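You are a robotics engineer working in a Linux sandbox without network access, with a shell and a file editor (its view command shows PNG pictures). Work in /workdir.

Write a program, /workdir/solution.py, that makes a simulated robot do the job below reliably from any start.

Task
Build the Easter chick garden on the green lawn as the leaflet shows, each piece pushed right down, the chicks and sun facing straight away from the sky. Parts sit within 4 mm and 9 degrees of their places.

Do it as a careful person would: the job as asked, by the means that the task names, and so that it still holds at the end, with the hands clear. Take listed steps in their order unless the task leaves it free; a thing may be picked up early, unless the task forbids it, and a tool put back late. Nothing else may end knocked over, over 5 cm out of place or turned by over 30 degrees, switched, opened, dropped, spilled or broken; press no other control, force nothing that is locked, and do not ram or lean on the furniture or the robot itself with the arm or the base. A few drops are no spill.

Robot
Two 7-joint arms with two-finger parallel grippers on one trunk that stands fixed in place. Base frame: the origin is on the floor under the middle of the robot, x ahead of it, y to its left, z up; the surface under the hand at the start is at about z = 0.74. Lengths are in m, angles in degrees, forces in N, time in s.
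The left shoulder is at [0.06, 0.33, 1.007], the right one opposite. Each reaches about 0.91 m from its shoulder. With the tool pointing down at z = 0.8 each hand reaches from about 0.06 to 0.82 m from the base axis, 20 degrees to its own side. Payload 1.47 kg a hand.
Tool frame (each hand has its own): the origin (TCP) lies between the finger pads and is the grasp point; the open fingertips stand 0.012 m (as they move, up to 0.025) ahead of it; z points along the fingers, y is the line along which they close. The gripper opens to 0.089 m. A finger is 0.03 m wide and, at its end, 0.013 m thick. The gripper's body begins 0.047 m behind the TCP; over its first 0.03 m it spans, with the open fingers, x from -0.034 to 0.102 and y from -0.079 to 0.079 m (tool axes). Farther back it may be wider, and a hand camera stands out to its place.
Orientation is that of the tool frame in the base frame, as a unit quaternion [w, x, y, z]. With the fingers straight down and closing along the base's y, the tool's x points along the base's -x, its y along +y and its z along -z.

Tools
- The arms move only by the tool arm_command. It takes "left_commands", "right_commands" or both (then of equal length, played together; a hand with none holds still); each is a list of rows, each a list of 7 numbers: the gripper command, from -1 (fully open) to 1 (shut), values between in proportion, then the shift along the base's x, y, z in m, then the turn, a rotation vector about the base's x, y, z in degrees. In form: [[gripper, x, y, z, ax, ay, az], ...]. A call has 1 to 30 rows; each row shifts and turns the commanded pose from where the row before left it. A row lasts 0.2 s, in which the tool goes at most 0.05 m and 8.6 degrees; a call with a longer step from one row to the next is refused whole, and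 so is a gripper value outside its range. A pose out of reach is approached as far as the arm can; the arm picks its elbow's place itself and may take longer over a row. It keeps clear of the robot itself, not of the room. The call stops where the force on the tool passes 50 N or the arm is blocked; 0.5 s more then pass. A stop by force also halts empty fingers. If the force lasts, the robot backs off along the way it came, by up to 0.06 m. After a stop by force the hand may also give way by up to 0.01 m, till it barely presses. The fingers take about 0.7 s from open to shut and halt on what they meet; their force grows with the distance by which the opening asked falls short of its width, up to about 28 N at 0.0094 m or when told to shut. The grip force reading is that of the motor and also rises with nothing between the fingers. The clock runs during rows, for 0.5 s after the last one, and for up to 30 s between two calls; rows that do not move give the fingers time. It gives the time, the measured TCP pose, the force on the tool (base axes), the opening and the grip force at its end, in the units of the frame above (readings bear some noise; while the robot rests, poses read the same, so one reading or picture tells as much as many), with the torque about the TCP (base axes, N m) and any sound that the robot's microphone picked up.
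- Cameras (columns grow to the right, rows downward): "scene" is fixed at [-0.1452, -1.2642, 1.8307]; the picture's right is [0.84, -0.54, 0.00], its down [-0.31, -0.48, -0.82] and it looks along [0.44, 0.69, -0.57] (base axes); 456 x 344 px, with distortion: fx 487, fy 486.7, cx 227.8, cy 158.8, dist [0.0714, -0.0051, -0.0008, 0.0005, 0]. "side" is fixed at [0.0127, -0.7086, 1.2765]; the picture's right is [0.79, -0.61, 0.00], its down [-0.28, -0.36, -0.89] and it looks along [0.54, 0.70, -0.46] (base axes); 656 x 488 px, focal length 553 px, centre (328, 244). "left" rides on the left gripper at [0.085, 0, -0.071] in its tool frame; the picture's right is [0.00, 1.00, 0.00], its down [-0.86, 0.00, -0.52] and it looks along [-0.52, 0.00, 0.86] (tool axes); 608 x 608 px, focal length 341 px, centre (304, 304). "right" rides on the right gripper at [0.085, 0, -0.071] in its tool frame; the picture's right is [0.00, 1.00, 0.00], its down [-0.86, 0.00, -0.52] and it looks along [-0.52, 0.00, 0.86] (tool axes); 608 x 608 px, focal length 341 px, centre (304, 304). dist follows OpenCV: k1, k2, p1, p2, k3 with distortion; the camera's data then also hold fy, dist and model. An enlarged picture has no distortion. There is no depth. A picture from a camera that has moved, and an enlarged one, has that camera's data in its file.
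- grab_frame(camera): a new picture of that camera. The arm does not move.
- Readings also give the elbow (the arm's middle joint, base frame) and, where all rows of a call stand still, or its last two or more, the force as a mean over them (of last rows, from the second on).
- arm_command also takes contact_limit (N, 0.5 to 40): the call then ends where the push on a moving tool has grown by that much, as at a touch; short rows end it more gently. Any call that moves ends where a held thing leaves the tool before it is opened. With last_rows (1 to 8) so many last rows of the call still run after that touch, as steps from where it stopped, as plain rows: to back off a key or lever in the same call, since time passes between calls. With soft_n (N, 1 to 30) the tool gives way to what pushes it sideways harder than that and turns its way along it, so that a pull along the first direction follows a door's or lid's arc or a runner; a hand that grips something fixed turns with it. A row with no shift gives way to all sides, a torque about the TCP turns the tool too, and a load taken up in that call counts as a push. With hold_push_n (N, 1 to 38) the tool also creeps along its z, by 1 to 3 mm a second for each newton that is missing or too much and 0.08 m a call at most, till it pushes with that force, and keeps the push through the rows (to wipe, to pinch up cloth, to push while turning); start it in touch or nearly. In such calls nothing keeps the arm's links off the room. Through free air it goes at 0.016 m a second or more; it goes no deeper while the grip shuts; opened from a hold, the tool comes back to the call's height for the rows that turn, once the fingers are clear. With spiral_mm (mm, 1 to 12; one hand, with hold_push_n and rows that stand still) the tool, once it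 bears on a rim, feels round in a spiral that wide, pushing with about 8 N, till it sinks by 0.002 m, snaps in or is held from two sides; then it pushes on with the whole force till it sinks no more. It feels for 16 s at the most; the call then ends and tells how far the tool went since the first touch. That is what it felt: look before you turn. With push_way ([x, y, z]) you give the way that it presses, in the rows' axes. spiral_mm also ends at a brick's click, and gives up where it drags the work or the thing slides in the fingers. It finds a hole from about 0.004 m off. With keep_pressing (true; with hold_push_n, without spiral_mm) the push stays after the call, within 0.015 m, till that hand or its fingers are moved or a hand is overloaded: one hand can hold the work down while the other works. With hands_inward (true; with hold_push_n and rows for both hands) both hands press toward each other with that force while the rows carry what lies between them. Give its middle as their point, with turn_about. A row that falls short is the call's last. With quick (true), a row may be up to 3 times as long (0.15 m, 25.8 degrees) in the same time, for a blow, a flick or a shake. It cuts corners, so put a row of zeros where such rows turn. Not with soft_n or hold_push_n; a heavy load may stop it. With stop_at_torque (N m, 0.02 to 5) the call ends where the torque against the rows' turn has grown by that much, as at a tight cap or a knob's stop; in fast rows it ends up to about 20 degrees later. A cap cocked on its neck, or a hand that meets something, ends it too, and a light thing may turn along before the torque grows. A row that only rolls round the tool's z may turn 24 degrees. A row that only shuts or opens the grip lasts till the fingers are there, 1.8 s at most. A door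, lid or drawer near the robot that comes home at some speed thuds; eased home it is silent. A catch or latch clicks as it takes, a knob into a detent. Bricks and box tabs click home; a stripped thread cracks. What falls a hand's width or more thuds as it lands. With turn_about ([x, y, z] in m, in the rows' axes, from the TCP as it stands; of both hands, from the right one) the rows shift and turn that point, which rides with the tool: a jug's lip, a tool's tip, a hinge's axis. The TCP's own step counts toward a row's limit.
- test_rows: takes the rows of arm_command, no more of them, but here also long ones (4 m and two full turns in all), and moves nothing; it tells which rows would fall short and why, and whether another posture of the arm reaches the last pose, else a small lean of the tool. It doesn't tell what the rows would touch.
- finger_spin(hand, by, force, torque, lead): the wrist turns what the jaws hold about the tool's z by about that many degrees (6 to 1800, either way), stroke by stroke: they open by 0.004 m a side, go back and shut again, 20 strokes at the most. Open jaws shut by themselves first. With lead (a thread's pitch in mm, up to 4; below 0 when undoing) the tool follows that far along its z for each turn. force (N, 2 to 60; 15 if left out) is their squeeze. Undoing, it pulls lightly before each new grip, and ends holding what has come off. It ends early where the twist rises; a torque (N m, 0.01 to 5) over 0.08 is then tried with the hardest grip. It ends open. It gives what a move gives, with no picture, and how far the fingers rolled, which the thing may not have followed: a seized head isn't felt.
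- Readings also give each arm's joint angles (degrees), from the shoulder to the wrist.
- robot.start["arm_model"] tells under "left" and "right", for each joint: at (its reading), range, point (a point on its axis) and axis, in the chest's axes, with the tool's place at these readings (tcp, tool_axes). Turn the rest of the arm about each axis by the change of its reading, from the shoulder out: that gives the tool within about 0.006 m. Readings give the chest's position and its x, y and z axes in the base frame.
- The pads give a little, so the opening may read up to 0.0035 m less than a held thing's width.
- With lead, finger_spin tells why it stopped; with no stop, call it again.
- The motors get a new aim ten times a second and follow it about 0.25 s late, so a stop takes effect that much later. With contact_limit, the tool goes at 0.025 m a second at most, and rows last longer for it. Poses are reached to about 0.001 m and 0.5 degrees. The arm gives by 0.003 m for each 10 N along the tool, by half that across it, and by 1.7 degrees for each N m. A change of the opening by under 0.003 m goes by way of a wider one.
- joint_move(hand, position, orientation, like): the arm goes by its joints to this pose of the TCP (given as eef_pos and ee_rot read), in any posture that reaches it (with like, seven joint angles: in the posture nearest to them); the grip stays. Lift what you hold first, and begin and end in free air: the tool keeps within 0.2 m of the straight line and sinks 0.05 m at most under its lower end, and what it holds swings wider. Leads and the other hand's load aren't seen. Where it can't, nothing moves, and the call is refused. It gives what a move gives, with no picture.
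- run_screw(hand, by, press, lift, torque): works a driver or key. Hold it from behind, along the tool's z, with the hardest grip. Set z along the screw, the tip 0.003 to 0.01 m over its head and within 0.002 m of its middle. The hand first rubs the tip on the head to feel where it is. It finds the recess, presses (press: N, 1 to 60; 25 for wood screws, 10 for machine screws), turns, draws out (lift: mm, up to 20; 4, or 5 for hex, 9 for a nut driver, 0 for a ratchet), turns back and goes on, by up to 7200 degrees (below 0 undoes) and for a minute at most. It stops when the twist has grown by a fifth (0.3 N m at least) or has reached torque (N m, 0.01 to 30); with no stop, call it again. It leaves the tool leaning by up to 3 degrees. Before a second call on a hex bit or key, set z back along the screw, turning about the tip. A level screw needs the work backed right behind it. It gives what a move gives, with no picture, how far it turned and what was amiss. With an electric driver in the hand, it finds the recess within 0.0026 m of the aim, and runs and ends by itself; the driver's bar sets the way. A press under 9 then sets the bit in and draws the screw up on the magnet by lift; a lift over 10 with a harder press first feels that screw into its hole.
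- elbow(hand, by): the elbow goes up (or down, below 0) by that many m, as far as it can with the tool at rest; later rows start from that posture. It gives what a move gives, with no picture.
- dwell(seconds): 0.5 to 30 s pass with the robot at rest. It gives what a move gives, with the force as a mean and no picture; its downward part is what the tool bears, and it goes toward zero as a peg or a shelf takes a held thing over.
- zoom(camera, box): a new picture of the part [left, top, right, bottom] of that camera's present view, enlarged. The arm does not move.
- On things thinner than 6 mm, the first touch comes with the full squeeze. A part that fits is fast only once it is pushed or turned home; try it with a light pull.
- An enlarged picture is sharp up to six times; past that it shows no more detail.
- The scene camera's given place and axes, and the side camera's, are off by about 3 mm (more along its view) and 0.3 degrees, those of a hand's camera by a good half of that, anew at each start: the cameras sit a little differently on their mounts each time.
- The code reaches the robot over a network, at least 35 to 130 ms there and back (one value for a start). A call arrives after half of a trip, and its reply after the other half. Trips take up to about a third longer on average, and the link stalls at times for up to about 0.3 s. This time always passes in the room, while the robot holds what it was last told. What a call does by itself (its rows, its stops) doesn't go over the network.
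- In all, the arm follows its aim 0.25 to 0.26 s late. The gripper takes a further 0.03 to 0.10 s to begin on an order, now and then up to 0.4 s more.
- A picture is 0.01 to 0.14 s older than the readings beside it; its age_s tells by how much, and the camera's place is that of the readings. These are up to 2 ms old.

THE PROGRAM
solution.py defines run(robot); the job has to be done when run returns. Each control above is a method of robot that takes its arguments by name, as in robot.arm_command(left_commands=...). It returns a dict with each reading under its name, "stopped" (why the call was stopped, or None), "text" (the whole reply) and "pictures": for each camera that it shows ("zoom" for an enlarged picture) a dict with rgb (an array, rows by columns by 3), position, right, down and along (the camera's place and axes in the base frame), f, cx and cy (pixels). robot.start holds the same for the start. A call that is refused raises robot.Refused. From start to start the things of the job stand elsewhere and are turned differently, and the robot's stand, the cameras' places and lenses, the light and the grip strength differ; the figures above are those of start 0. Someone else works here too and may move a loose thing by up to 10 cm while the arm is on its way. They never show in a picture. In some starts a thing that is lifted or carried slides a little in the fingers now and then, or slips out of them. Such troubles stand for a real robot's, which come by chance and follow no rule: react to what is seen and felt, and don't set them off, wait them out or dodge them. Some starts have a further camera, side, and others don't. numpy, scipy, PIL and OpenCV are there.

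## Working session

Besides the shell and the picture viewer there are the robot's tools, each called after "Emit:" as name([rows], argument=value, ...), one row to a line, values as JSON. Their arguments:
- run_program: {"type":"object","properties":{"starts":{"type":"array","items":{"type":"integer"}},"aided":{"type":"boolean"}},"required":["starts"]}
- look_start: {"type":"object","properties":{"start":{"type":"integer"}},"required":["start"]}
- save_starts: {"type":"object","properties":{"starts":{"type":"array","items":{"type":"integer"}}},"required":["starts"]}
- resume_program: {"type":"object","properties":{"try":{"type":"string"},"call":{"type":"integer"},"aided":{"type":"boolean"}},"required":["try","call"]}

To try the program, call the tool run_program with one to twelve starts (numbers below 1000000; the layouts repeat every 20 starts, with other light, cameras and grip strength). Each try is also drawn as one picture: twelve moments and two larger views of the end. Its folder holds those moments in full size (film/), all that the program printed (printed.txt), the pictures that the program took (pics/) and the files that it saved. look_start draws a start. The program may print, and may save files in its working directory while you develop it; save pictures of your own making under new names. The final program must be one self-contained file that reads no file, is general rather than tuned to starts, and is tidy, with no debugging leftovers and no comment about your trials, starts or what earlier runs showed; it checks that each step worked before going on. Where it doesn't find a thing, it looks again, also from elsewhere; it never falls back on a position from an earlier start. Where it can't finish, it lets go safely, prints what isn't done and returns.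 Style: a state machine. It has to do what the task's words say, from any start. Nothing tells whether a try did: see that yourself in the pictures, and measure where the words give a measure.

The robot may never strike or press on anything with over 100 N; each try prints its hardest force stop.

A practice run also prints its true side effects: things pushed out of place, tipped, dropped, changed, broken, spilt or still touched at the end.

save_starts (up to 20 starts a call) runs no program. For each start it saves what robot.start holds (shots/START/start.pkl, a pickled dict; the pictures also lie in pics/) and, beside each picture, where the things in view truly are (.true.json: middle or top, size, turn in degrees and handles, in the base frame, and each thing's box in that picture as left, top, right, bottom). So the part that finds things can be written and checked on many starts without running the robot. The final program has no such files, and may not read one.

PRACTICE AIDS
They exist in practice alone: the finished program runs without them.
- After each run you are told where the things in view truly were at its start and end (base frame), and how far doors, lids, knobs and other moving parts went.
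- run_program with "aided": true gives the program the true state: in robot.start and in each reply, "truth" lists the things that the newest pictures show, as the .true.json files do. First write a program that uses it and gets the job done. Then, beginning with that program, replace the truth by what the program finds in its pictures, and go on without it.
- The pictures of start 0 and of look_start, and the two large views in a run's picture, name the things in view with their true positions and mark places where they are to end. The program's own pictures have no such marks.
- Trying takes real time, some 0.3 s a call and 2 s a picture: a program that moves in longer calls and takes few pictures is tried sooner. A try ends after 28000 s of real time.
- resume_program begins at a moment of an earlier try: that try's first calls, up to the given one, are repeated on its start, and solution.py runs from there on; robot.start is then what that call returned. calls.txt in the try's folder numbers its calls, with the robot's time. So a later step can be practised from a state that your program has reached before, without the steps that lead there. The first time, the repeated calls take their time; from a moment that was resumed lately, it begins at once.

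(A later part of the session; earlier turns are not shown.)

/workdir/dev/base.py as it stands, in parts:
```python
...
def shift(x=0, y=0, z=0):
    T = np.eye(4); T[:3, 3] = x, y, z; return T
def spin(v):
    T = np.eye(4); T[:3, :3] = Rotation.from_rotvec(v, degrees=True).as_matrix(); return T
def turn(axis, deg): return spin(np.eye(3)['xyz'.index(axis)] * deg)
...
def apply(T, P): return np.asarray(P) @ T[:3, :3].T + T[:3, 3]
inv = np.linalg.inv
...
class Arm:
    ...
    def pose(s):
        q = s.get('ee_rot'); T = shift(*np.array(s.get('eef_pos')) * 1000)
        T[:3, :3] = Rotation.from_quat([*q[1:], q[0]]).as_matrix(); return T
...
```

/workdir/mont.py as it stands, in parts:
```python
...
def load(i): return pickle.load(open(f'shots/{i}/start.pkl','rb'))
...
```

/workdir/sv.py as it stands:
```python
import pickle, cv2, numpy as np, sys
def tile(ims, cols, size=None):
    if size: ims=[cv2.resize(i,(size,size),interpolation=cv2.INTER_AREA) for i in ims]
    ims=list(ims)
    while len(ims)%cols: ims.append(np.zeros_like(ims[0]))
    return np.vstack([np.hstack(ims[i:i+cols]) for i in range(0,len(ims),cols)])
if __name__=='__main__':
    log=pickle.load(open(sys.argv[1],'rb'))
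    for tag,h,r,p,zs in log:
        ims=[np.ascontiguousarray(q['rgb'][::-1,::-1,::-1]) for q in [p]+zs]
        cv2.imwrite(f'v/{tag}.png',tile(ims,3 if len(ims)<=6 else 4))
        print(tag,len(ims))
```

View /workdir/v/a.png

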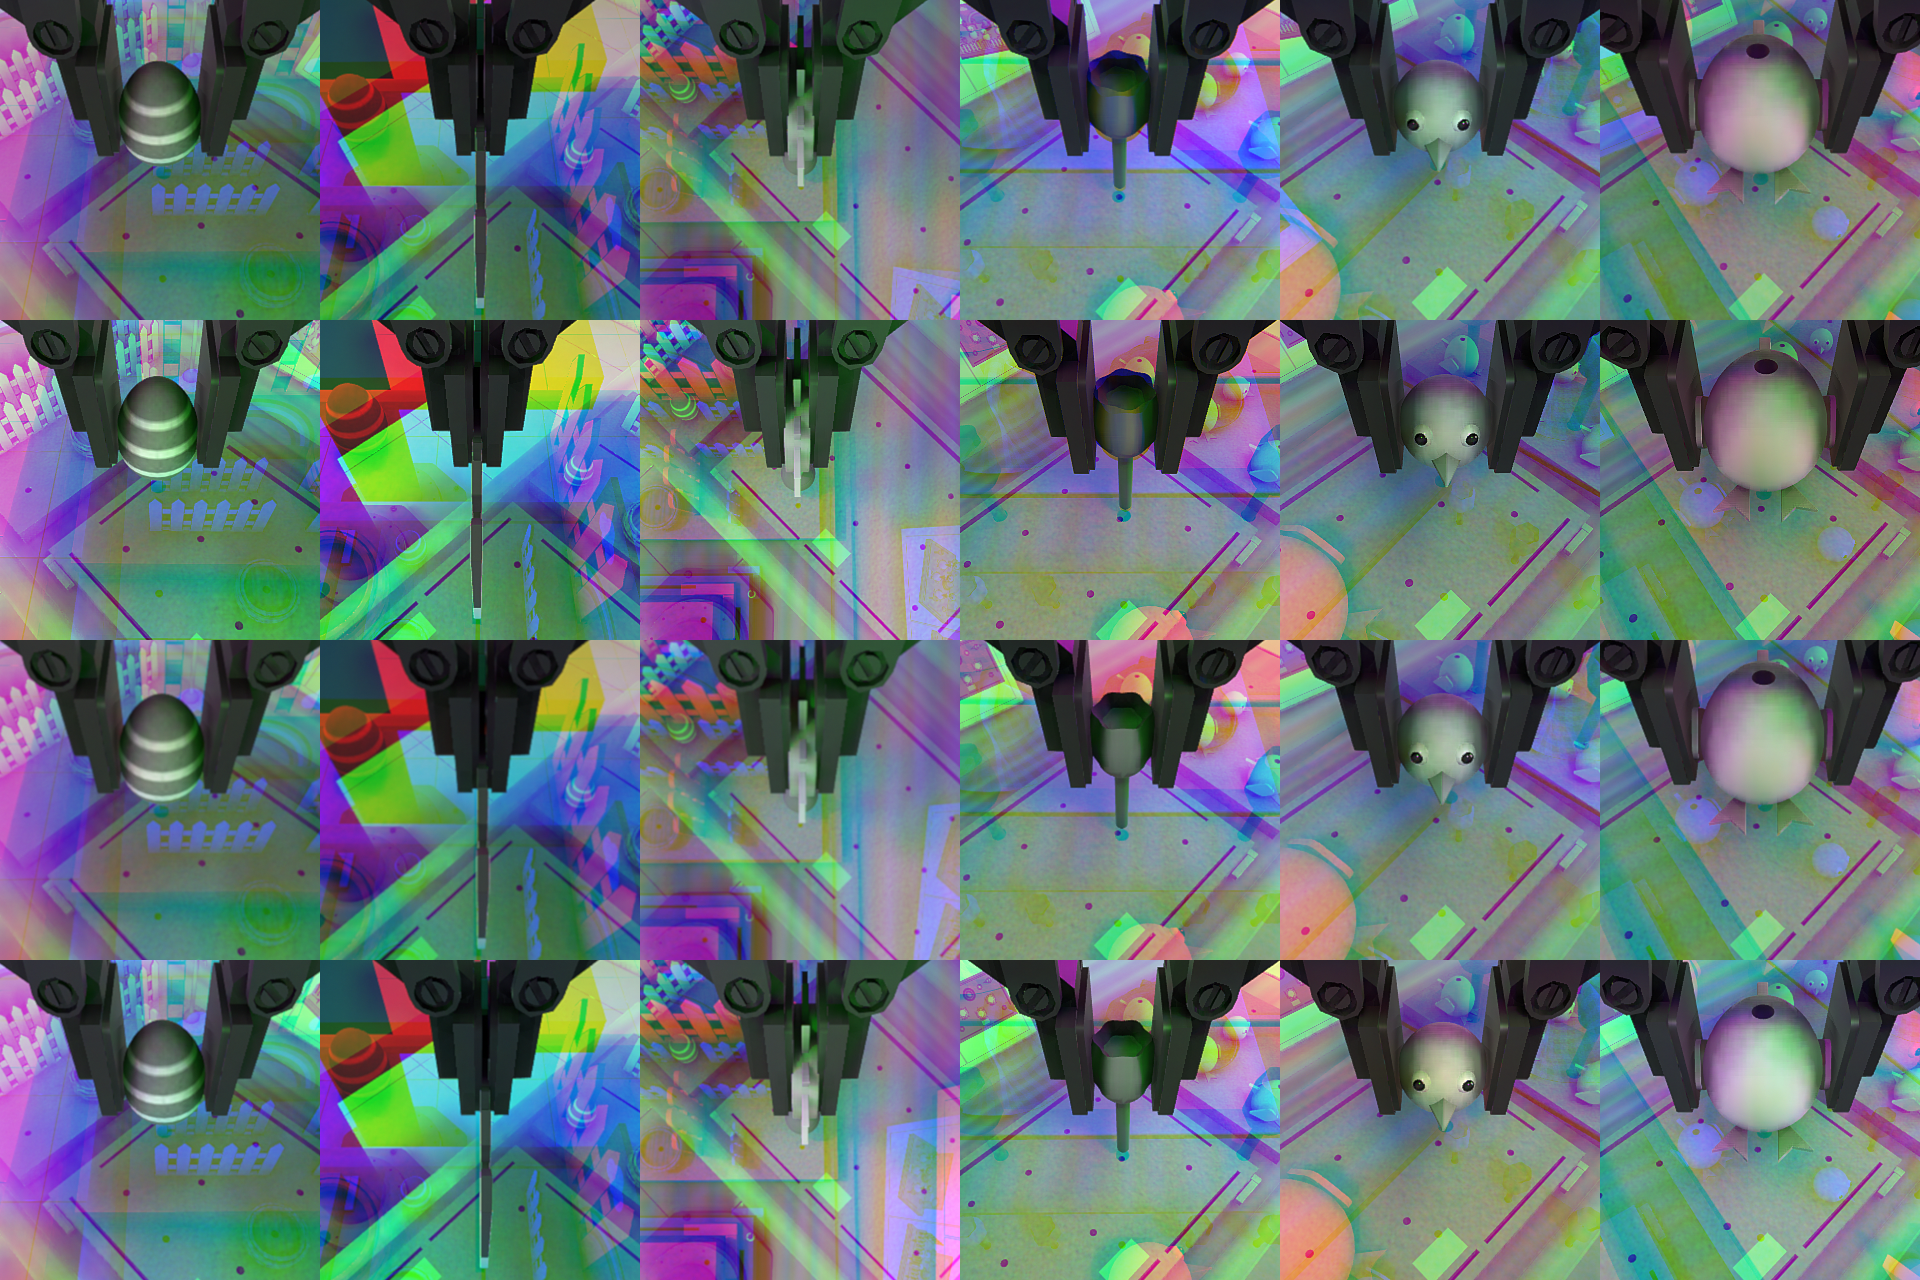

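```bash
cd /workdir; cat > dev/cal.py <<'E'
import sys; sys.path.insert(0,'dev'); sys.path.insert(0,'.')
from base import *
import cv2, itertools
from scipy.optimize import least_squares
np.set_printoptions(precision=3,suppress=True,linewidth=200)
HOLES=np.array([(-112,60),(-62,62),(-4,50),(55,60),(108,68),(-72,-5),(0,-40),(72,-5),(-112,-60),(112,-60)],float)
def nudged(x): return shift(*x[:3])@spin(x[3:6])
class View:
    def __init__(s,p,mount=np.eye(4)):
        s.rgb=p['rgb']; s.given=shift(*np.array(p['position'])*1000); s.given[:3,:3]=np.array([p['right'],p['down'],p['along']]).T
        s.pose=s.given@mount; s.f=p['f']; s.c=np.array([p['cx'],p['cy']])-.5
    def project(s,P):
        q=apply(inv(s.pose),P); return s.c+s.f*q[...,:2]/q[...,2:]
    def rays(s,u):
        d=np.c_[(np.atleast_2d(u)-s.c)/s.f,np.ones(len(np.atleast_2d(u)))]@s.pose[:3,:3].T
        return d/np.linalg.norm(d,axis=1,keepdims=True)
    def on(s,u,T):
        I=inv(T); o=apply(I,s.pose[:3,3]); d=s.rays(u)@I[:3,:3].T
        return (o-d*(o[2]/d[:,2:]))[:,:2]
def holes(v):
    im=v.rgb.astype(np.float32); g=im[...,1]
    green=(g>1.2*im[...,0])&(g>1.2*im[...,2])
    if green.sum()<1000: return np.zeros((0,2))
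    green&=g>0.55*np.median(g[green])
    n,lab,st,c=cv2.connectedComponentsWithStats((~green).astype(np.uint8))
    out=[]
    for k in range(1,n):
        x,y,w,h,a=st[k]
        if a<10 or min(x,y)<4 or max(x+w,y+h)>604: continue
        if max(w,h)>2*min(w,h) or a<0.55*w*h or max(w,h)>0.05*v.f: continue
        sub=g[y-3:y+h+3,x-3:x+w+3]
        bg=np.median(np.r_[sub[0],sub[-1],sub[:,0],sub[:,-1]])
        wgt=np.clip((0.85*bg-sub)/(0.45*bg),0,1)
        if wgt.sum()<8: continue
        yy,xx=np.mgrid[y-3:y+h+3,x-3:x+w+3]
        out.append(((wgt*xx).sum()/wgt.sum(),(wgt*yy).sum()/wgt.sum()))
    return np.array(out).reshape(-1,2)
def calibrate(log,which,verbose=True):
    L0=shift(545,-25,780)@turn('z',-90)
    obs=[]
    for tag,h,r,p,zs in log:
        if tag[-1] in 'ABC' and len(tag)<7:
            for q in {'full':[p],'zoom':zs,'all':[p]+zs}[which]:
                v=View(q); u=holes(v); P=v.on(u,L0); D=np.linalg.norm(P[:,None]-HOLES,axis=2)
                ok=D.min(1)<8; obs.append((h=='right',v,u[ok],D.argmin(1)[ok]))
    def res(x):
        out=[]
        for h,v,u,k in obs:
            v.pose=v.given@nudged(x[6+6*h:]); out.append((v.on(u,L0@nudged(x))-HOLES[k]).ravel())
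        return np.r_[np.concatenate(out),x[6:]*.02]
    s=least_squares(res,np.zeros(18),loss='soft_l1',f_scale=.15)
    if verbose:
        print(which,[len(o[2]) for o in obs],'rms',np.sqrt(np.mean(s.fun[:-12]**2)).round(3),'lawn',(L0@nudged(s.x))[:3,3],s.x[3:6],'L',s.x[6:12],'R',s.x[12:])
        e=s.fun[:-12].reshape(-1,2); k=np.concatenate([o[3] for o in obs])
        if which=='zoom': print(np.array([e[k==i].mean(0) for i in range(10)]).T)
    return L0@nudged(s.x),{'left':nudged(s.x[6:]),'right':nudged(s.x[12:])}
if __name__=='__main__':
    for n in (20,21,22,23):
        log=pickle.load(open(f'runs/010_start{n}/survey.pkl','rb'))
        for w in ('full','zoom'): c=calibrate(log,w)
        pickle.dump(c,open(f'runs/010_start{n}/cal.pkl','wb'))
    M=[]
    for tag,h,r,p,zs in log:
        q=r[h+'_ee_rot']; T=shift(*np.array(r[h+'_eef_pos'])*1000); T[:3,:3]=Rotation.from_quat([*q[1:],q[0]]).as_matrix()
        M.append(inv(T)@View(p).given)
    print(np.mean(M,0).round(4).tolist(),np.std(M,0)); print(p['position'],p['right'],p['f'],zs and zs[0]['f'])
E
python3 dev/cal.py
```

```text
full [10, 10, 8, 10, 10, 10] rms 0.201 lawn [544.607 -24.712 781.553] [-0.098  0.013 -1.159] L [ 3.114  1.584 -1.33  -0.099 -0.803  0.956] R [ 2.741  1.608  0.1    0.198 -0.86   0.945]
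zoom [6, 6, 6, 6, 7, 6, 7, 6, 6, 6, 6, 6] rms 0.218 lawn [544.541 -24.678 781.257] [-0.075  0.016 -0.805] L [ 2.444  1.333 -1.296 -0.132 -0.603  0.601] R [ 1.741  1.391  0.287  0.187 -0.613  0.668]
[[-0.004  0.011  0.036  0.002 -0.002  0.001  0.012 -0.006 -0.044 -0.007]
 [-0.083 -0.039 -0.005  0.004  0.049 -0.068 -0.004  0.036 -0.085  0.082]]
full [10, 10, 9, 10, 10, 10] rms 0.181 lawn [544.93  -25.01  781.677] [ 0.012 -0.085  0.051] L [-0.786 -0.873 -2.754  0.165 -0.022 -0.22 ] R [1.671 0.584 0.945 0.011 0.145 0.029]
zoom [6, 6, 6, 6, 6, 6, 7, 6, 6, 6, 6, 6] rms 0.199 lawn [544.977 -25.004 781.586] [-0.009 -0.054  0.132] L [-1.257 -1.177 -2.655  0.119  0.096 -0.263] R [ 1.24   0.292  0.932 -0.037  0.233 -0.022]
[[-0.013  0.015  0.043  0.035  0.024  0.04   0.076  0.056  0.038  0.057]
 [-0.012 -0.005 -0.02  -0.014 -0.053 -0.025 -0.017 -0.031 -0.019  0.002]]
full [10, 10, 6, 10, 10, 10] rms 0.248 lawn [545.268 -25.111 779.438] [ 0.086 -0.21   0.34 ] L [ 1.921 -0.418  3.462 -0.058 -0.28  -0.3  ] R [ 0.868 -2.174  1.674  0.171 -0.104 -0.356]
zoom [6, 6, 6, 6, 7, 6, 7, 6, 6, 6, 6, 6] rms 0.279 lawn [545.177 -25.189 779.137] [ 0.04  -0.217 -0.418] L [ 2.411 -0.623  3.549 -0.078 -0.494  0.337] R [ 2.531 -2.738  2.054  0.118 -0.568  0.225]
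[[-0.044  0.016  0.052  0.015 -0.039  0.001  0.046 -0.002 -0.052 -0.032]
 [-0.018  0.008  0.04   0.035  0.055 -0.024  0.034  0.068 -0.078  0.149]]
full [10, 10, 7, 10, 10, 10] rms 0.216 lawn [545.08  -24.724 782.033] [0.008 0.059 0.161] L [-0.243  2.229 -0.536  0.032  0.408  0.004] R [ 0.226  0.423 -3.452 -0.156  0.192 -0.093]
zoom [6, 6, 6, 6, 7, 6, 7, 6, 6, 6, 6, 6] rms 0.192 lawn [545.164 -24.718 781.804] [0.023 0.058 0.549] L [-0.254  2.009 -0.411  0.012  0.476 -0.342] R [-0.604 -0.011 -3.304 -0.213  0.41  -0.419]
[[ 0.003 -0.004  0.004 -0.002 -0.007  0.004  0.004 -0.006  0.017  0.013]
 [ 0.008  0.012  0.006 -0.012 -0.038  0.029  0.01  -0.027  0.061 -0.036]]
[[-0.0003, -0.856, -0.5169, 85.1673], [1.0, -0.0003, 0.0001, -0.0698], [-0.0002, -0.5169, 0.8561, -70.513], [0.0, 0.0, 0.0, 1.0]] [[0.001 0.    0.001 0.379]
 [0.    0.001 0.001 0.314]
 [0.001 0.001 0.    0.456]
 [0.    0.    0.    0.   ]]
[ 0.5   -0.213  0.896] [0.57  0.822 0.007] 341.1 []
```

```bash
cd /workdir; cat > dev/cal2.py <<'E'
from cal import *
for n in (20,22):
    log=pickle.load(open(f'runs/010_start{n}/survey.pkl','rb'))
    L,M=pickle.load(open(f'runs/010_start{n}/cal.pkl','rb'))
    L0=shift(545,-25,781)@turn('z',-90)
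    for tag,h,r,p,zs in log:
        if tag[-1] in 'ABC' and len(tag)<7:
            for q in [p]+zs:
                v=View(q,M[h]); u=holes(v); P=v.on(u,L); D=np.linalg.norm(P[:,None]-HOLES,axis=2); ok=D.min(1)<8
                e=P[ok]-HOLES[D.argmin(1)[ok]]; H=HOLES[D.argmin(1)[ok]]
                A=np.c_[np.ones(len(H)),H/100]; c=np.linalg.lstsq(A,e,rcond=None)[0]
                print(tag,q['age_s'],np.array(q['position'])*1000,np.array(r[h+'_eef_pos'])*1000,'mean',e.mean(0),'affine',c[1:].ravel(),'rest',(e-A@c).std().round(3))
print(list(p['position']),list(p['right']))
E
python3 dev/cal2.py
```

```text
leftA 0.035 [ 446.9  -58.6 1060.5] [527.5 -29.6 990.7] mean [0.041 0.04 ] affine [ 0.089  0.092 -0.063  0.183] rest 0.049
leftA 0.038 [ 446.9  -58.7 1060.5] [527.5 -29.6 990.7] mean [-0.03  -0.191] affine [ 0.008  0.057 -0.079  0.042] rest 0.032
leftA 0.028 [ 446.9  -58.8 1060.3] [527.5 -29.6 990.7] mean [ 0.017 -0.153] affine [0.057 0.059 0.01  0.133] rest 0.022
leftB 0.02 [ 646.3  -26.1 1061.1] [561.8 -25.9 990.8] mean [ 0.161 -0.367] affine [ 0.109  0.203 -0.044  0.083] rest 0.079
leftB 0.024 [ 646.2  -26.2 1061.2] [561.8 -25.9 990.8] mean [ 0.139 -0.576] affine [ 0.242  0.197 -0.022  0.222] rest 0.02
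leftB 0.027 [ 646.3  -26.1 1061.1] [561.8 -25.9 990.8] mean [ 0.157 -0.281] affine [-0.057  0.177 -0.076  0.004] rest 0.029
leftC 0.043 [ 545.6  147.8 1023.1] [545.6  47.1 978.2] mean [-0.006 -0.247] affine [ 0.023 -0.032  0.06  -0.048] rest 0.013
leftC 0.046 [ 545.7  147.8 1023.1] [545.6  47.1 978.2] mean [-0.045 -0.195] affine [ 0.012 -0.009  0.063 -0.029] rest 0.016
leftC 0.016 [ 545.7  147.8 1023.2] [545.6  47.1 978.2] mean [-0.023 -0.228] affine [ 0.022 -0.006  0.123 -0.036] rest 0.015
rightA 0.021 [ 449.4   12.5 1059.9] [529.  -16.9 988.6] mean [-0.027  0.161] affine [-0.008 -0.012 -0.044 -0.079] rest 0.037
rightA 0.034 [ 449.4   12.6 1059.9] [529.  -16.9 988.6] mean [-0.017  0.139] affine [-0.044  0.031  0.03  -0.146] rest 0.025
rightA 0.034 [ 449.4   12.7 1059.8] [529.  -16.9 988.6] mean [-0.115  0.182] affine [-0.011  0.026 -0.092 -0.063] rest 0.02
rightB 0.016 [ 646.4  -26.  1063.8] [560.9 -25.7 993.1] mean [0.106 0.313] affine [-0.032  0.084  0.004 -0.132] rest 0.041
rightB 0.029 [ 646.5  -25.9 1063.8] [560.9 -25.7 993.1] mean [0.056 0.276] affine [ 0.074  0.103 -0.028 -0.035] rest 0.016
rightB 0.043 [ 646.5  -25.9 1063.8] [560.9 -25.7 993.1] mean [0.043 0.399] affine [-0.161  0.087  0.028 -0.174] rest 0.023
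rightC 0.025 [ 546.6 -197.5 1026. ] [545.7 -97.1 979.4] mean [-0.145  0.288] affine [0.054 0.024 0.085 0.029] rest 0.046
rightC 0.039 [ 546.5 -197.5 1025.9] [545.7 -97.1 979.4] mean [-0.065  0.24 ] affine [ 0.028  0.007  0.197 -0.02 ] rest 0.025
rightC 0.029 [ 546.5 -197.4 1025.9] [545.7 -97.1 979.4] mean [-0.057  0.276] affine [ 0.051 -0.005  0.081  0.051] rest 0.022
leftA 0.12 [ 447.   -59.9 1061.2] [526.6 -29.9 991.2] mean [-0.169 -0.243] affine [ 0.185  0.08  -0.133  0.239] rest 0.042
leftA 0.11 [ 446.9  -60.  1061.3] [526.6 -29.9 991.2] mean [-0.095 -0.338] affine [ 0.121 -0.003 -0.084  0.158] rest 0.017
leftA 0.11 [ 446.9  -60.  1061.4] [526.6 -29.9 991.2] mean [-0.048 -0.259] affine [0.052 0.01  0.021 0.169] rest 0.021
leftB 0.11 [ 647.9  -25.6 1060.1] [563.2 -25.2 990.2] mean [ 0.029 -0.357] affine [ 0.025  0.076  0.093 -0.032] rest 0.074
leftB 0.101 [ 647.9  -25.6 1060.1] [563.2 -25.2 990.2] mean [ 0.042 -0.419] affine [0.193 0.157 0.04  0.131] rest 0.022
leftB 0.104 [ 647.9  -25.6 1060.1] [563.2 -25.2 990.2] mean [ 0.072 -0.263] affine [-0.104  0.115 -0.046 -0.051] rest 0.029
leftC 0.117 [ 544.7  147.6 1023.9] [545.3  47.  978.3] mean [-0.066 -0.256] affine [ 0.138 -0.061  0.095  0.131] rest 0.026
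leftC 0.107 [ 544.8  147.6 1024. ] [545.3  47.  978.3] mean [-0.033 -0.26 ] affine [ 0.096 -0.071  0.058  0.144] rest 0.02
leftC 0.098 [ 544.8  147.6 1024. ] [545.3  47.  978.3] mean [-0.028 -0.382] affine [ 0.025 -0.015  0.056  0.07 ] rest 0.011
rightA 0.123 [ 449.6   10.8 1061.8] [529.  -18.4 990.6] mean [0.038 0.198] affine [ 0.062  0.024 -0.018 -0.064] rest 0.037
rightA 0.113 [ 449.6   10.8 1061.8] [529.  -18.4 990.6] mean [-0.016  0.205] affine [ 0.021  0.056 -0.006 -0.064] rest 0.021
rightA 0.114 [ 449.6   10.8 1061.8] [529.  -18.4 990.6] mean [-0.008  0.229] affine [ 0.032  0.04  -0.086 -0.021] rest 0.013
rightB 0.11 [ 648.3  -25.8 1062.1] [562.9 -25.7 991.1] mean [-0.232  0.517] affine [-0.185  0.207 -0.052 -0.276] rest 0.069
rightB 0.1 [ 648.3  -26.  1062.2] [562.9 -25.7 991.1] mean [0.176 0.481] affine [ 0.161  0.17  -0.013  0.038] rest 0.03
rightB 0.114 [ 648.4  -26.  1062.3] [562.9 -25.7 991.1] mean [0.069 0.726] affine [-0.219  0.143  0.016 -0.192] rest 0.035
rightC 0.117 [ 544.7 -198.1 1026.3] [544.5 -97.8 979.6] mean [-0.071  0.382] affine [-0.036  0.024  0.013 -0.204] rest 0.054
rightC 0.117 [ 544.7 -198.1 1026.3] [544.5 -97.8 979.6] mean [0.001 0.265] affine [ 0.007  0.046  0.068 -0.201] rest 0.009
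rightC 0.108 [ 544.8 -198.1 1026.3] [544.5 -97.8 979.6] mean [-0.06   0.379] affine [-0.125 -0.043  0.027 -0.22 ] rest 0.017
[np.float64(0.5003), np.float64(-0.2119), np.float64(0.8944)] [np.float64(0.5711), np.float64(0.821), np.float64(0.0045)]
```

```bash
cd /workdir; cat > dev/cal2.py <<'E'
from cal import *
L0=shift(545,-25,780)@turn('z',-90)
for n in (20,21,22,23):
  log=pickle.load(open(f'runs/010_start{n}/survey.pkl','rb'))
  for hand in ('left','right'):
    obs=[]
    for tag,h,r,p,zs in log:
        if h!=hand: continue
        for q in [p]:
            v=View(q); u=holes(v)
            if len(u)<3: continue
            P=v.on(u,L0); D=np.linalg.norm(P[:,None]-HOLES,axis=2); ok=D.min(1)<9
            if ok.sum()>=3: obs.append((tag,v,u[ok],D.argmin(1)[ok]))
    def res(x):
        out=[]
        for h,v,u,k in obs:
            v.pose=v.given@nudged(x[6:]); out.append((v.on(u,L0@nudged(x))-HOLES[k]).ravel())
        return np.r_[np.concatenate(out),x[6:]*.02]
    s=least_squares(res,np.zeros(12),loss='soft_l1',f_scale=.1)
    print(n,hand,'rms',np.sqrt(np.mean(s.fun[:-6]**2)).round(3),'lawn',(L0@nudged(s.x))[:3,3],s.x[3:6],'M',s.x[6:12])
    i=0
    if n in(20,22):
      for h,v,u,k in obs:
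        e=s.fun[i:i+2*len(k)].reshape(-1,2); i+=2*len(k); print('     ',h,len(k),np.median(e,0),e.std(0))
E
python3 dev/cal2.py
```

```text
20 left rms 0.126 lawn [544.34  -24.83  779.777] [-0.05   0.071  0.029] M [ 0.366  0.509 -0.184 -0.111 -0.079 -0.025]
      leftA 10 [-0.034  0.056] [0.102 0.081]
      leftB 10 [0.097 0.039] [0.113 0.077]
      leftC 8 [ 0.016 -0.085] [0.052 0.05 ]
      leftF 4 [-0.051 -0.119] [0.051 0.053]
      egg station 9 [ 0.029 -0.006] [0.037 0.05 ]
      panel lifted 3 [-0.4    0.241] [0.024 0.096]
      panel station 7 [-0.013 -0.175] [0.049 0.029]
      sun lifted 7 [0.043 0.163] [0.048 0.09 ]
      sun station 7 [-0.013 -0.205] [0.065 0.1  ]
      sun back 3 [0.136 0.197] [0.025 0.044]
      tulip -135 3 [-0.135 -0.013] [0.024 0.038]
      tulip -45 3 [0.044 0.051] [0.021 0.049]
      head -135 3 [-0.028 -0.009] [0.029 0.04 ]
      head -45 3 [0.059 0.107] [0.038 0.002]
      body -135 3 [0.045 0.048] [0.037 0.041]
      body -45 3 [-0.153  0.067] [0.068 0.018]
20 right rms 0.157 lawn [544.775 -24.593 781.949] [-0.009  0.039 -0.006] M [-0.782  0.925 -0.271  0.02  -0.022  0.078]
      rightA 10 [0.173 0.012] [0.098 0.068]
      rightB 10 [ 0.181 -0.054] [0.108 0.057]
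      rightC 10 [0.065 0.144] [0.167 0.08 ]
      rightF 5 [-0.031 -0.062] [0.052 0.05 ]
      rightD 4 [-0.021  0.061] [0.057 0.023]
      tulip station 10 [-0.035 -0.234] [0.085 0.063]
      head station 8 [0.051 0.013] [0.131 0.076]
      body lifted 3 [-0.303  0.219] [0.028 0.017]
      body station 9 [-0.233  0.017] [0.059 0.046]
21 left rms 0.122 lawn [544.729 -25.327 779.89 ] [ 0.008 -0.007 -0.014] M [-0.793 -1.808 -1.199  0.195 -0.049 -0.125]
21 right rms 0.123 lawn [545.142 -24.917 781.4  ] [0.022 0.026 0.022] M [ 1.681 -0.013  1.074 -0.078  0.124  0.036]
22 left rms 0.239 lawn [544.937 -25.062 780.544] [ 0.084 -0.126  0.089] M [ 0.881  0.686  2.608  0.032 -0.168 -0.033]
      leftA 10 [0.139 0.094] [0.116 0.086]
      leftB 10 [-0.032 -0.19 ] [0.075 0.087]
      leftC 6 [-0.241 -0.249] [0.062 0.057]
      leftF 4 [0.394 0.202] [0.05  0.044]
      egg station 9 [-0.24  -0.441] [0.057 0.055]
      panel lifted 3 [-0.059  0.14 ] [0.048 0.022]
      panel station 7 [-0.003 -0.125] [0.07  0.047]
      sun lifted 8 [0.043 0.579] [0.049 0.053]
      sun station 7 [0.136 0.039] [0.098 0.073]
      sun back 3 [ 0.002 -0.242] [0.002 0.014]
      head -45 3 [0.047 0.137] [0.106 0.023]
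      body -135 3 [-0.132  0.099] [0.132 0.026]
      body -45 3 [0.018 0.144] [0.165 0.024]
22 right rms 0.314 lawn [545.494 -25.24  780.898] [-0.061 -0.12   0.111] M [ 1.934 -1.109  0.528  0.221 -0.357 -0.226]
      rightA 10 [0.035 0.094] [0.145 0.054]
      rightB 10 [-0.193 -0.055] [0.116 0.198]
      rightC 10 [0.125 0.058] [0.233 0.111]
      rightF 5 [ 0.036 -0.069] [0.153 0.156]
      rightD 4 [ 0.899 -0.932] [0.126 0.156]
      egg 135 3 [ 0.017 -0.312] [0.133 0.06 ]
      panel 135 3 [-0.05  -0.406] [0.018 0.071]
      sun 45 3 [-0.005 -0.24 ] [0.077 0.083]
      tulip station 9 [ 0.054 -0.069] [0.147 0.06 ]
      head station 9 [-0.034  0.264] [0.553 0.196]
      body lifted 3 [-0.034 -0.275] [0.039 0.076]
      body station 9 [-0.08   0.121] [0.125 0.07 ]
23 left rms 0.11 lawn [545.408 -24.824 779.937] [ 0.03   0.078 -0.002] M [ 1.064  0.504  0.828 -0.065  0.159  0.097]
23 right rms 0.279 lawn [544.846 -24.64  781.582] [0.073 0.058 0.059] M [ 0.934  0.197 -3.005 -0.156  0.062 -0.06 ]
```

```bash
cd /workdir; cat > dev/shape.py <<'E'
from cal import *
from sv import tile
def toolpose(r,h):
    q=r[h+'_ee_rot']; T=shift(*np.array(r[h+'_eef_pos'])*1000); T[:3,:3]=Rotation.from_quat([*q[1:],q[0]]).as_matrix(); return T
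def ortho(v,c,w,hgt,res,label=''):
    d=c-v.pose[:3,3]; d[2]=0; d/=np.linalg.norm(d); r=np.cross(d,[0,0,1])
    xs=np.arange(-w,w,res); zs=np.arange(hgt[1],hgt[0],-res)
    P=c+xs[None,:,None]*r+zs[:,None,None]*np.array([0,0,1.])
    u=v.project(P).astype(np.float32)
    im=cv2.remap(v.rgb,u[...,0],u[...,1],cv2.INTER_LINEAR)[...,::-1].copy()
    ov=im.copy()
    for x in range(-int(w)//5*5,int(w),5): cv2.line(ov,(int(round((x+w)/res)),0),(int(round((x+w)/res)),9999),(255,0,255) if x%10==0 else (255,255,0),1)
    for z in range(int(hgt[0])//5*5,int(hgt[1]),5): cv2.line(ov,(0,int(round((hgt[1]-z)/res))),(9999,int(round((hgt[1]-z)/res))),(255,0,255) if z%10==0 else (255,255,0),1)
    im=cv2.addWeighted(im,.75,ov,.25,0)
    for x in range(-int(w)//10*10,int(w),10): cv2.putText(im,str(x),(int((x+w)/res)+2,12),0,.4,(255,0,0))
    for z in range(int(hgt[0])//10*10,int(hgt[1]),10): cv2.putText(im,str(z),(2,int((hgt[1]-z)/res)-2),0,.4,(255,0,0))
    cv2.putText(im,label,(40,35),0,.6,(0,0,255),2)
    return im
if __name__=='__main__':
    log={l[0]:l for l in pickle.load(open('runs/010_start23/survey.pkl','rb'))}; L,M=pickle.load(open('runs/010_start23/cal.pkl','rb'))
    old={l[0]:l for l in pickle.load(open('runs/009_start4/survey.pkl','rb'))}
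    ims=[]
    for lg,t,hg in ((old,'egg90',26),(old,'nest90',15),(old,'body90',24),(old,'body30',24),(old,'head90',17),(log,'head -45',17)):
        tag,h,r,p,zs=lg[t]; o='left' if h=='right' else 'right'
        ims.append(ortho(View(zs[0],M[h] if lg is log else np.eye(4)),apply(toolpose(r,o),[0,0,14+hg]),32.5,(-20,55),.1,t))
    cv2.imwrite('v/a.png',tile(ims,3))
    ims=[]
    for lg,t,hg,w,zz,rs in ((old,'tulip90',44,32.5,(-20,60),.1),(old,'wicket180',46,32.5,(-20,60),.1),(log,'sun 135',102,32.5,(60,140),.1),(log,'sun 45',102,32.5,(-20,60),.1),(log,'tulip -45',44,32.5,(-20,60),.1),(old,'panel180',44,65,(-20,140),.2)):
        tag,h,r,p,zs=lg[t]; o='left' if h=='right' else 'right'
        ims.append(ortho(View(zs[0],M[h] if lg is log else np.eye(4)),apply(toolpose(r,o),[0,0,14])-[0,0,hg],w,zz,rs,t))
    cv2.imwrite('v/b.png',tile(ims,3))
E
python3 dev/shape.py
```

```text
(no output)
```

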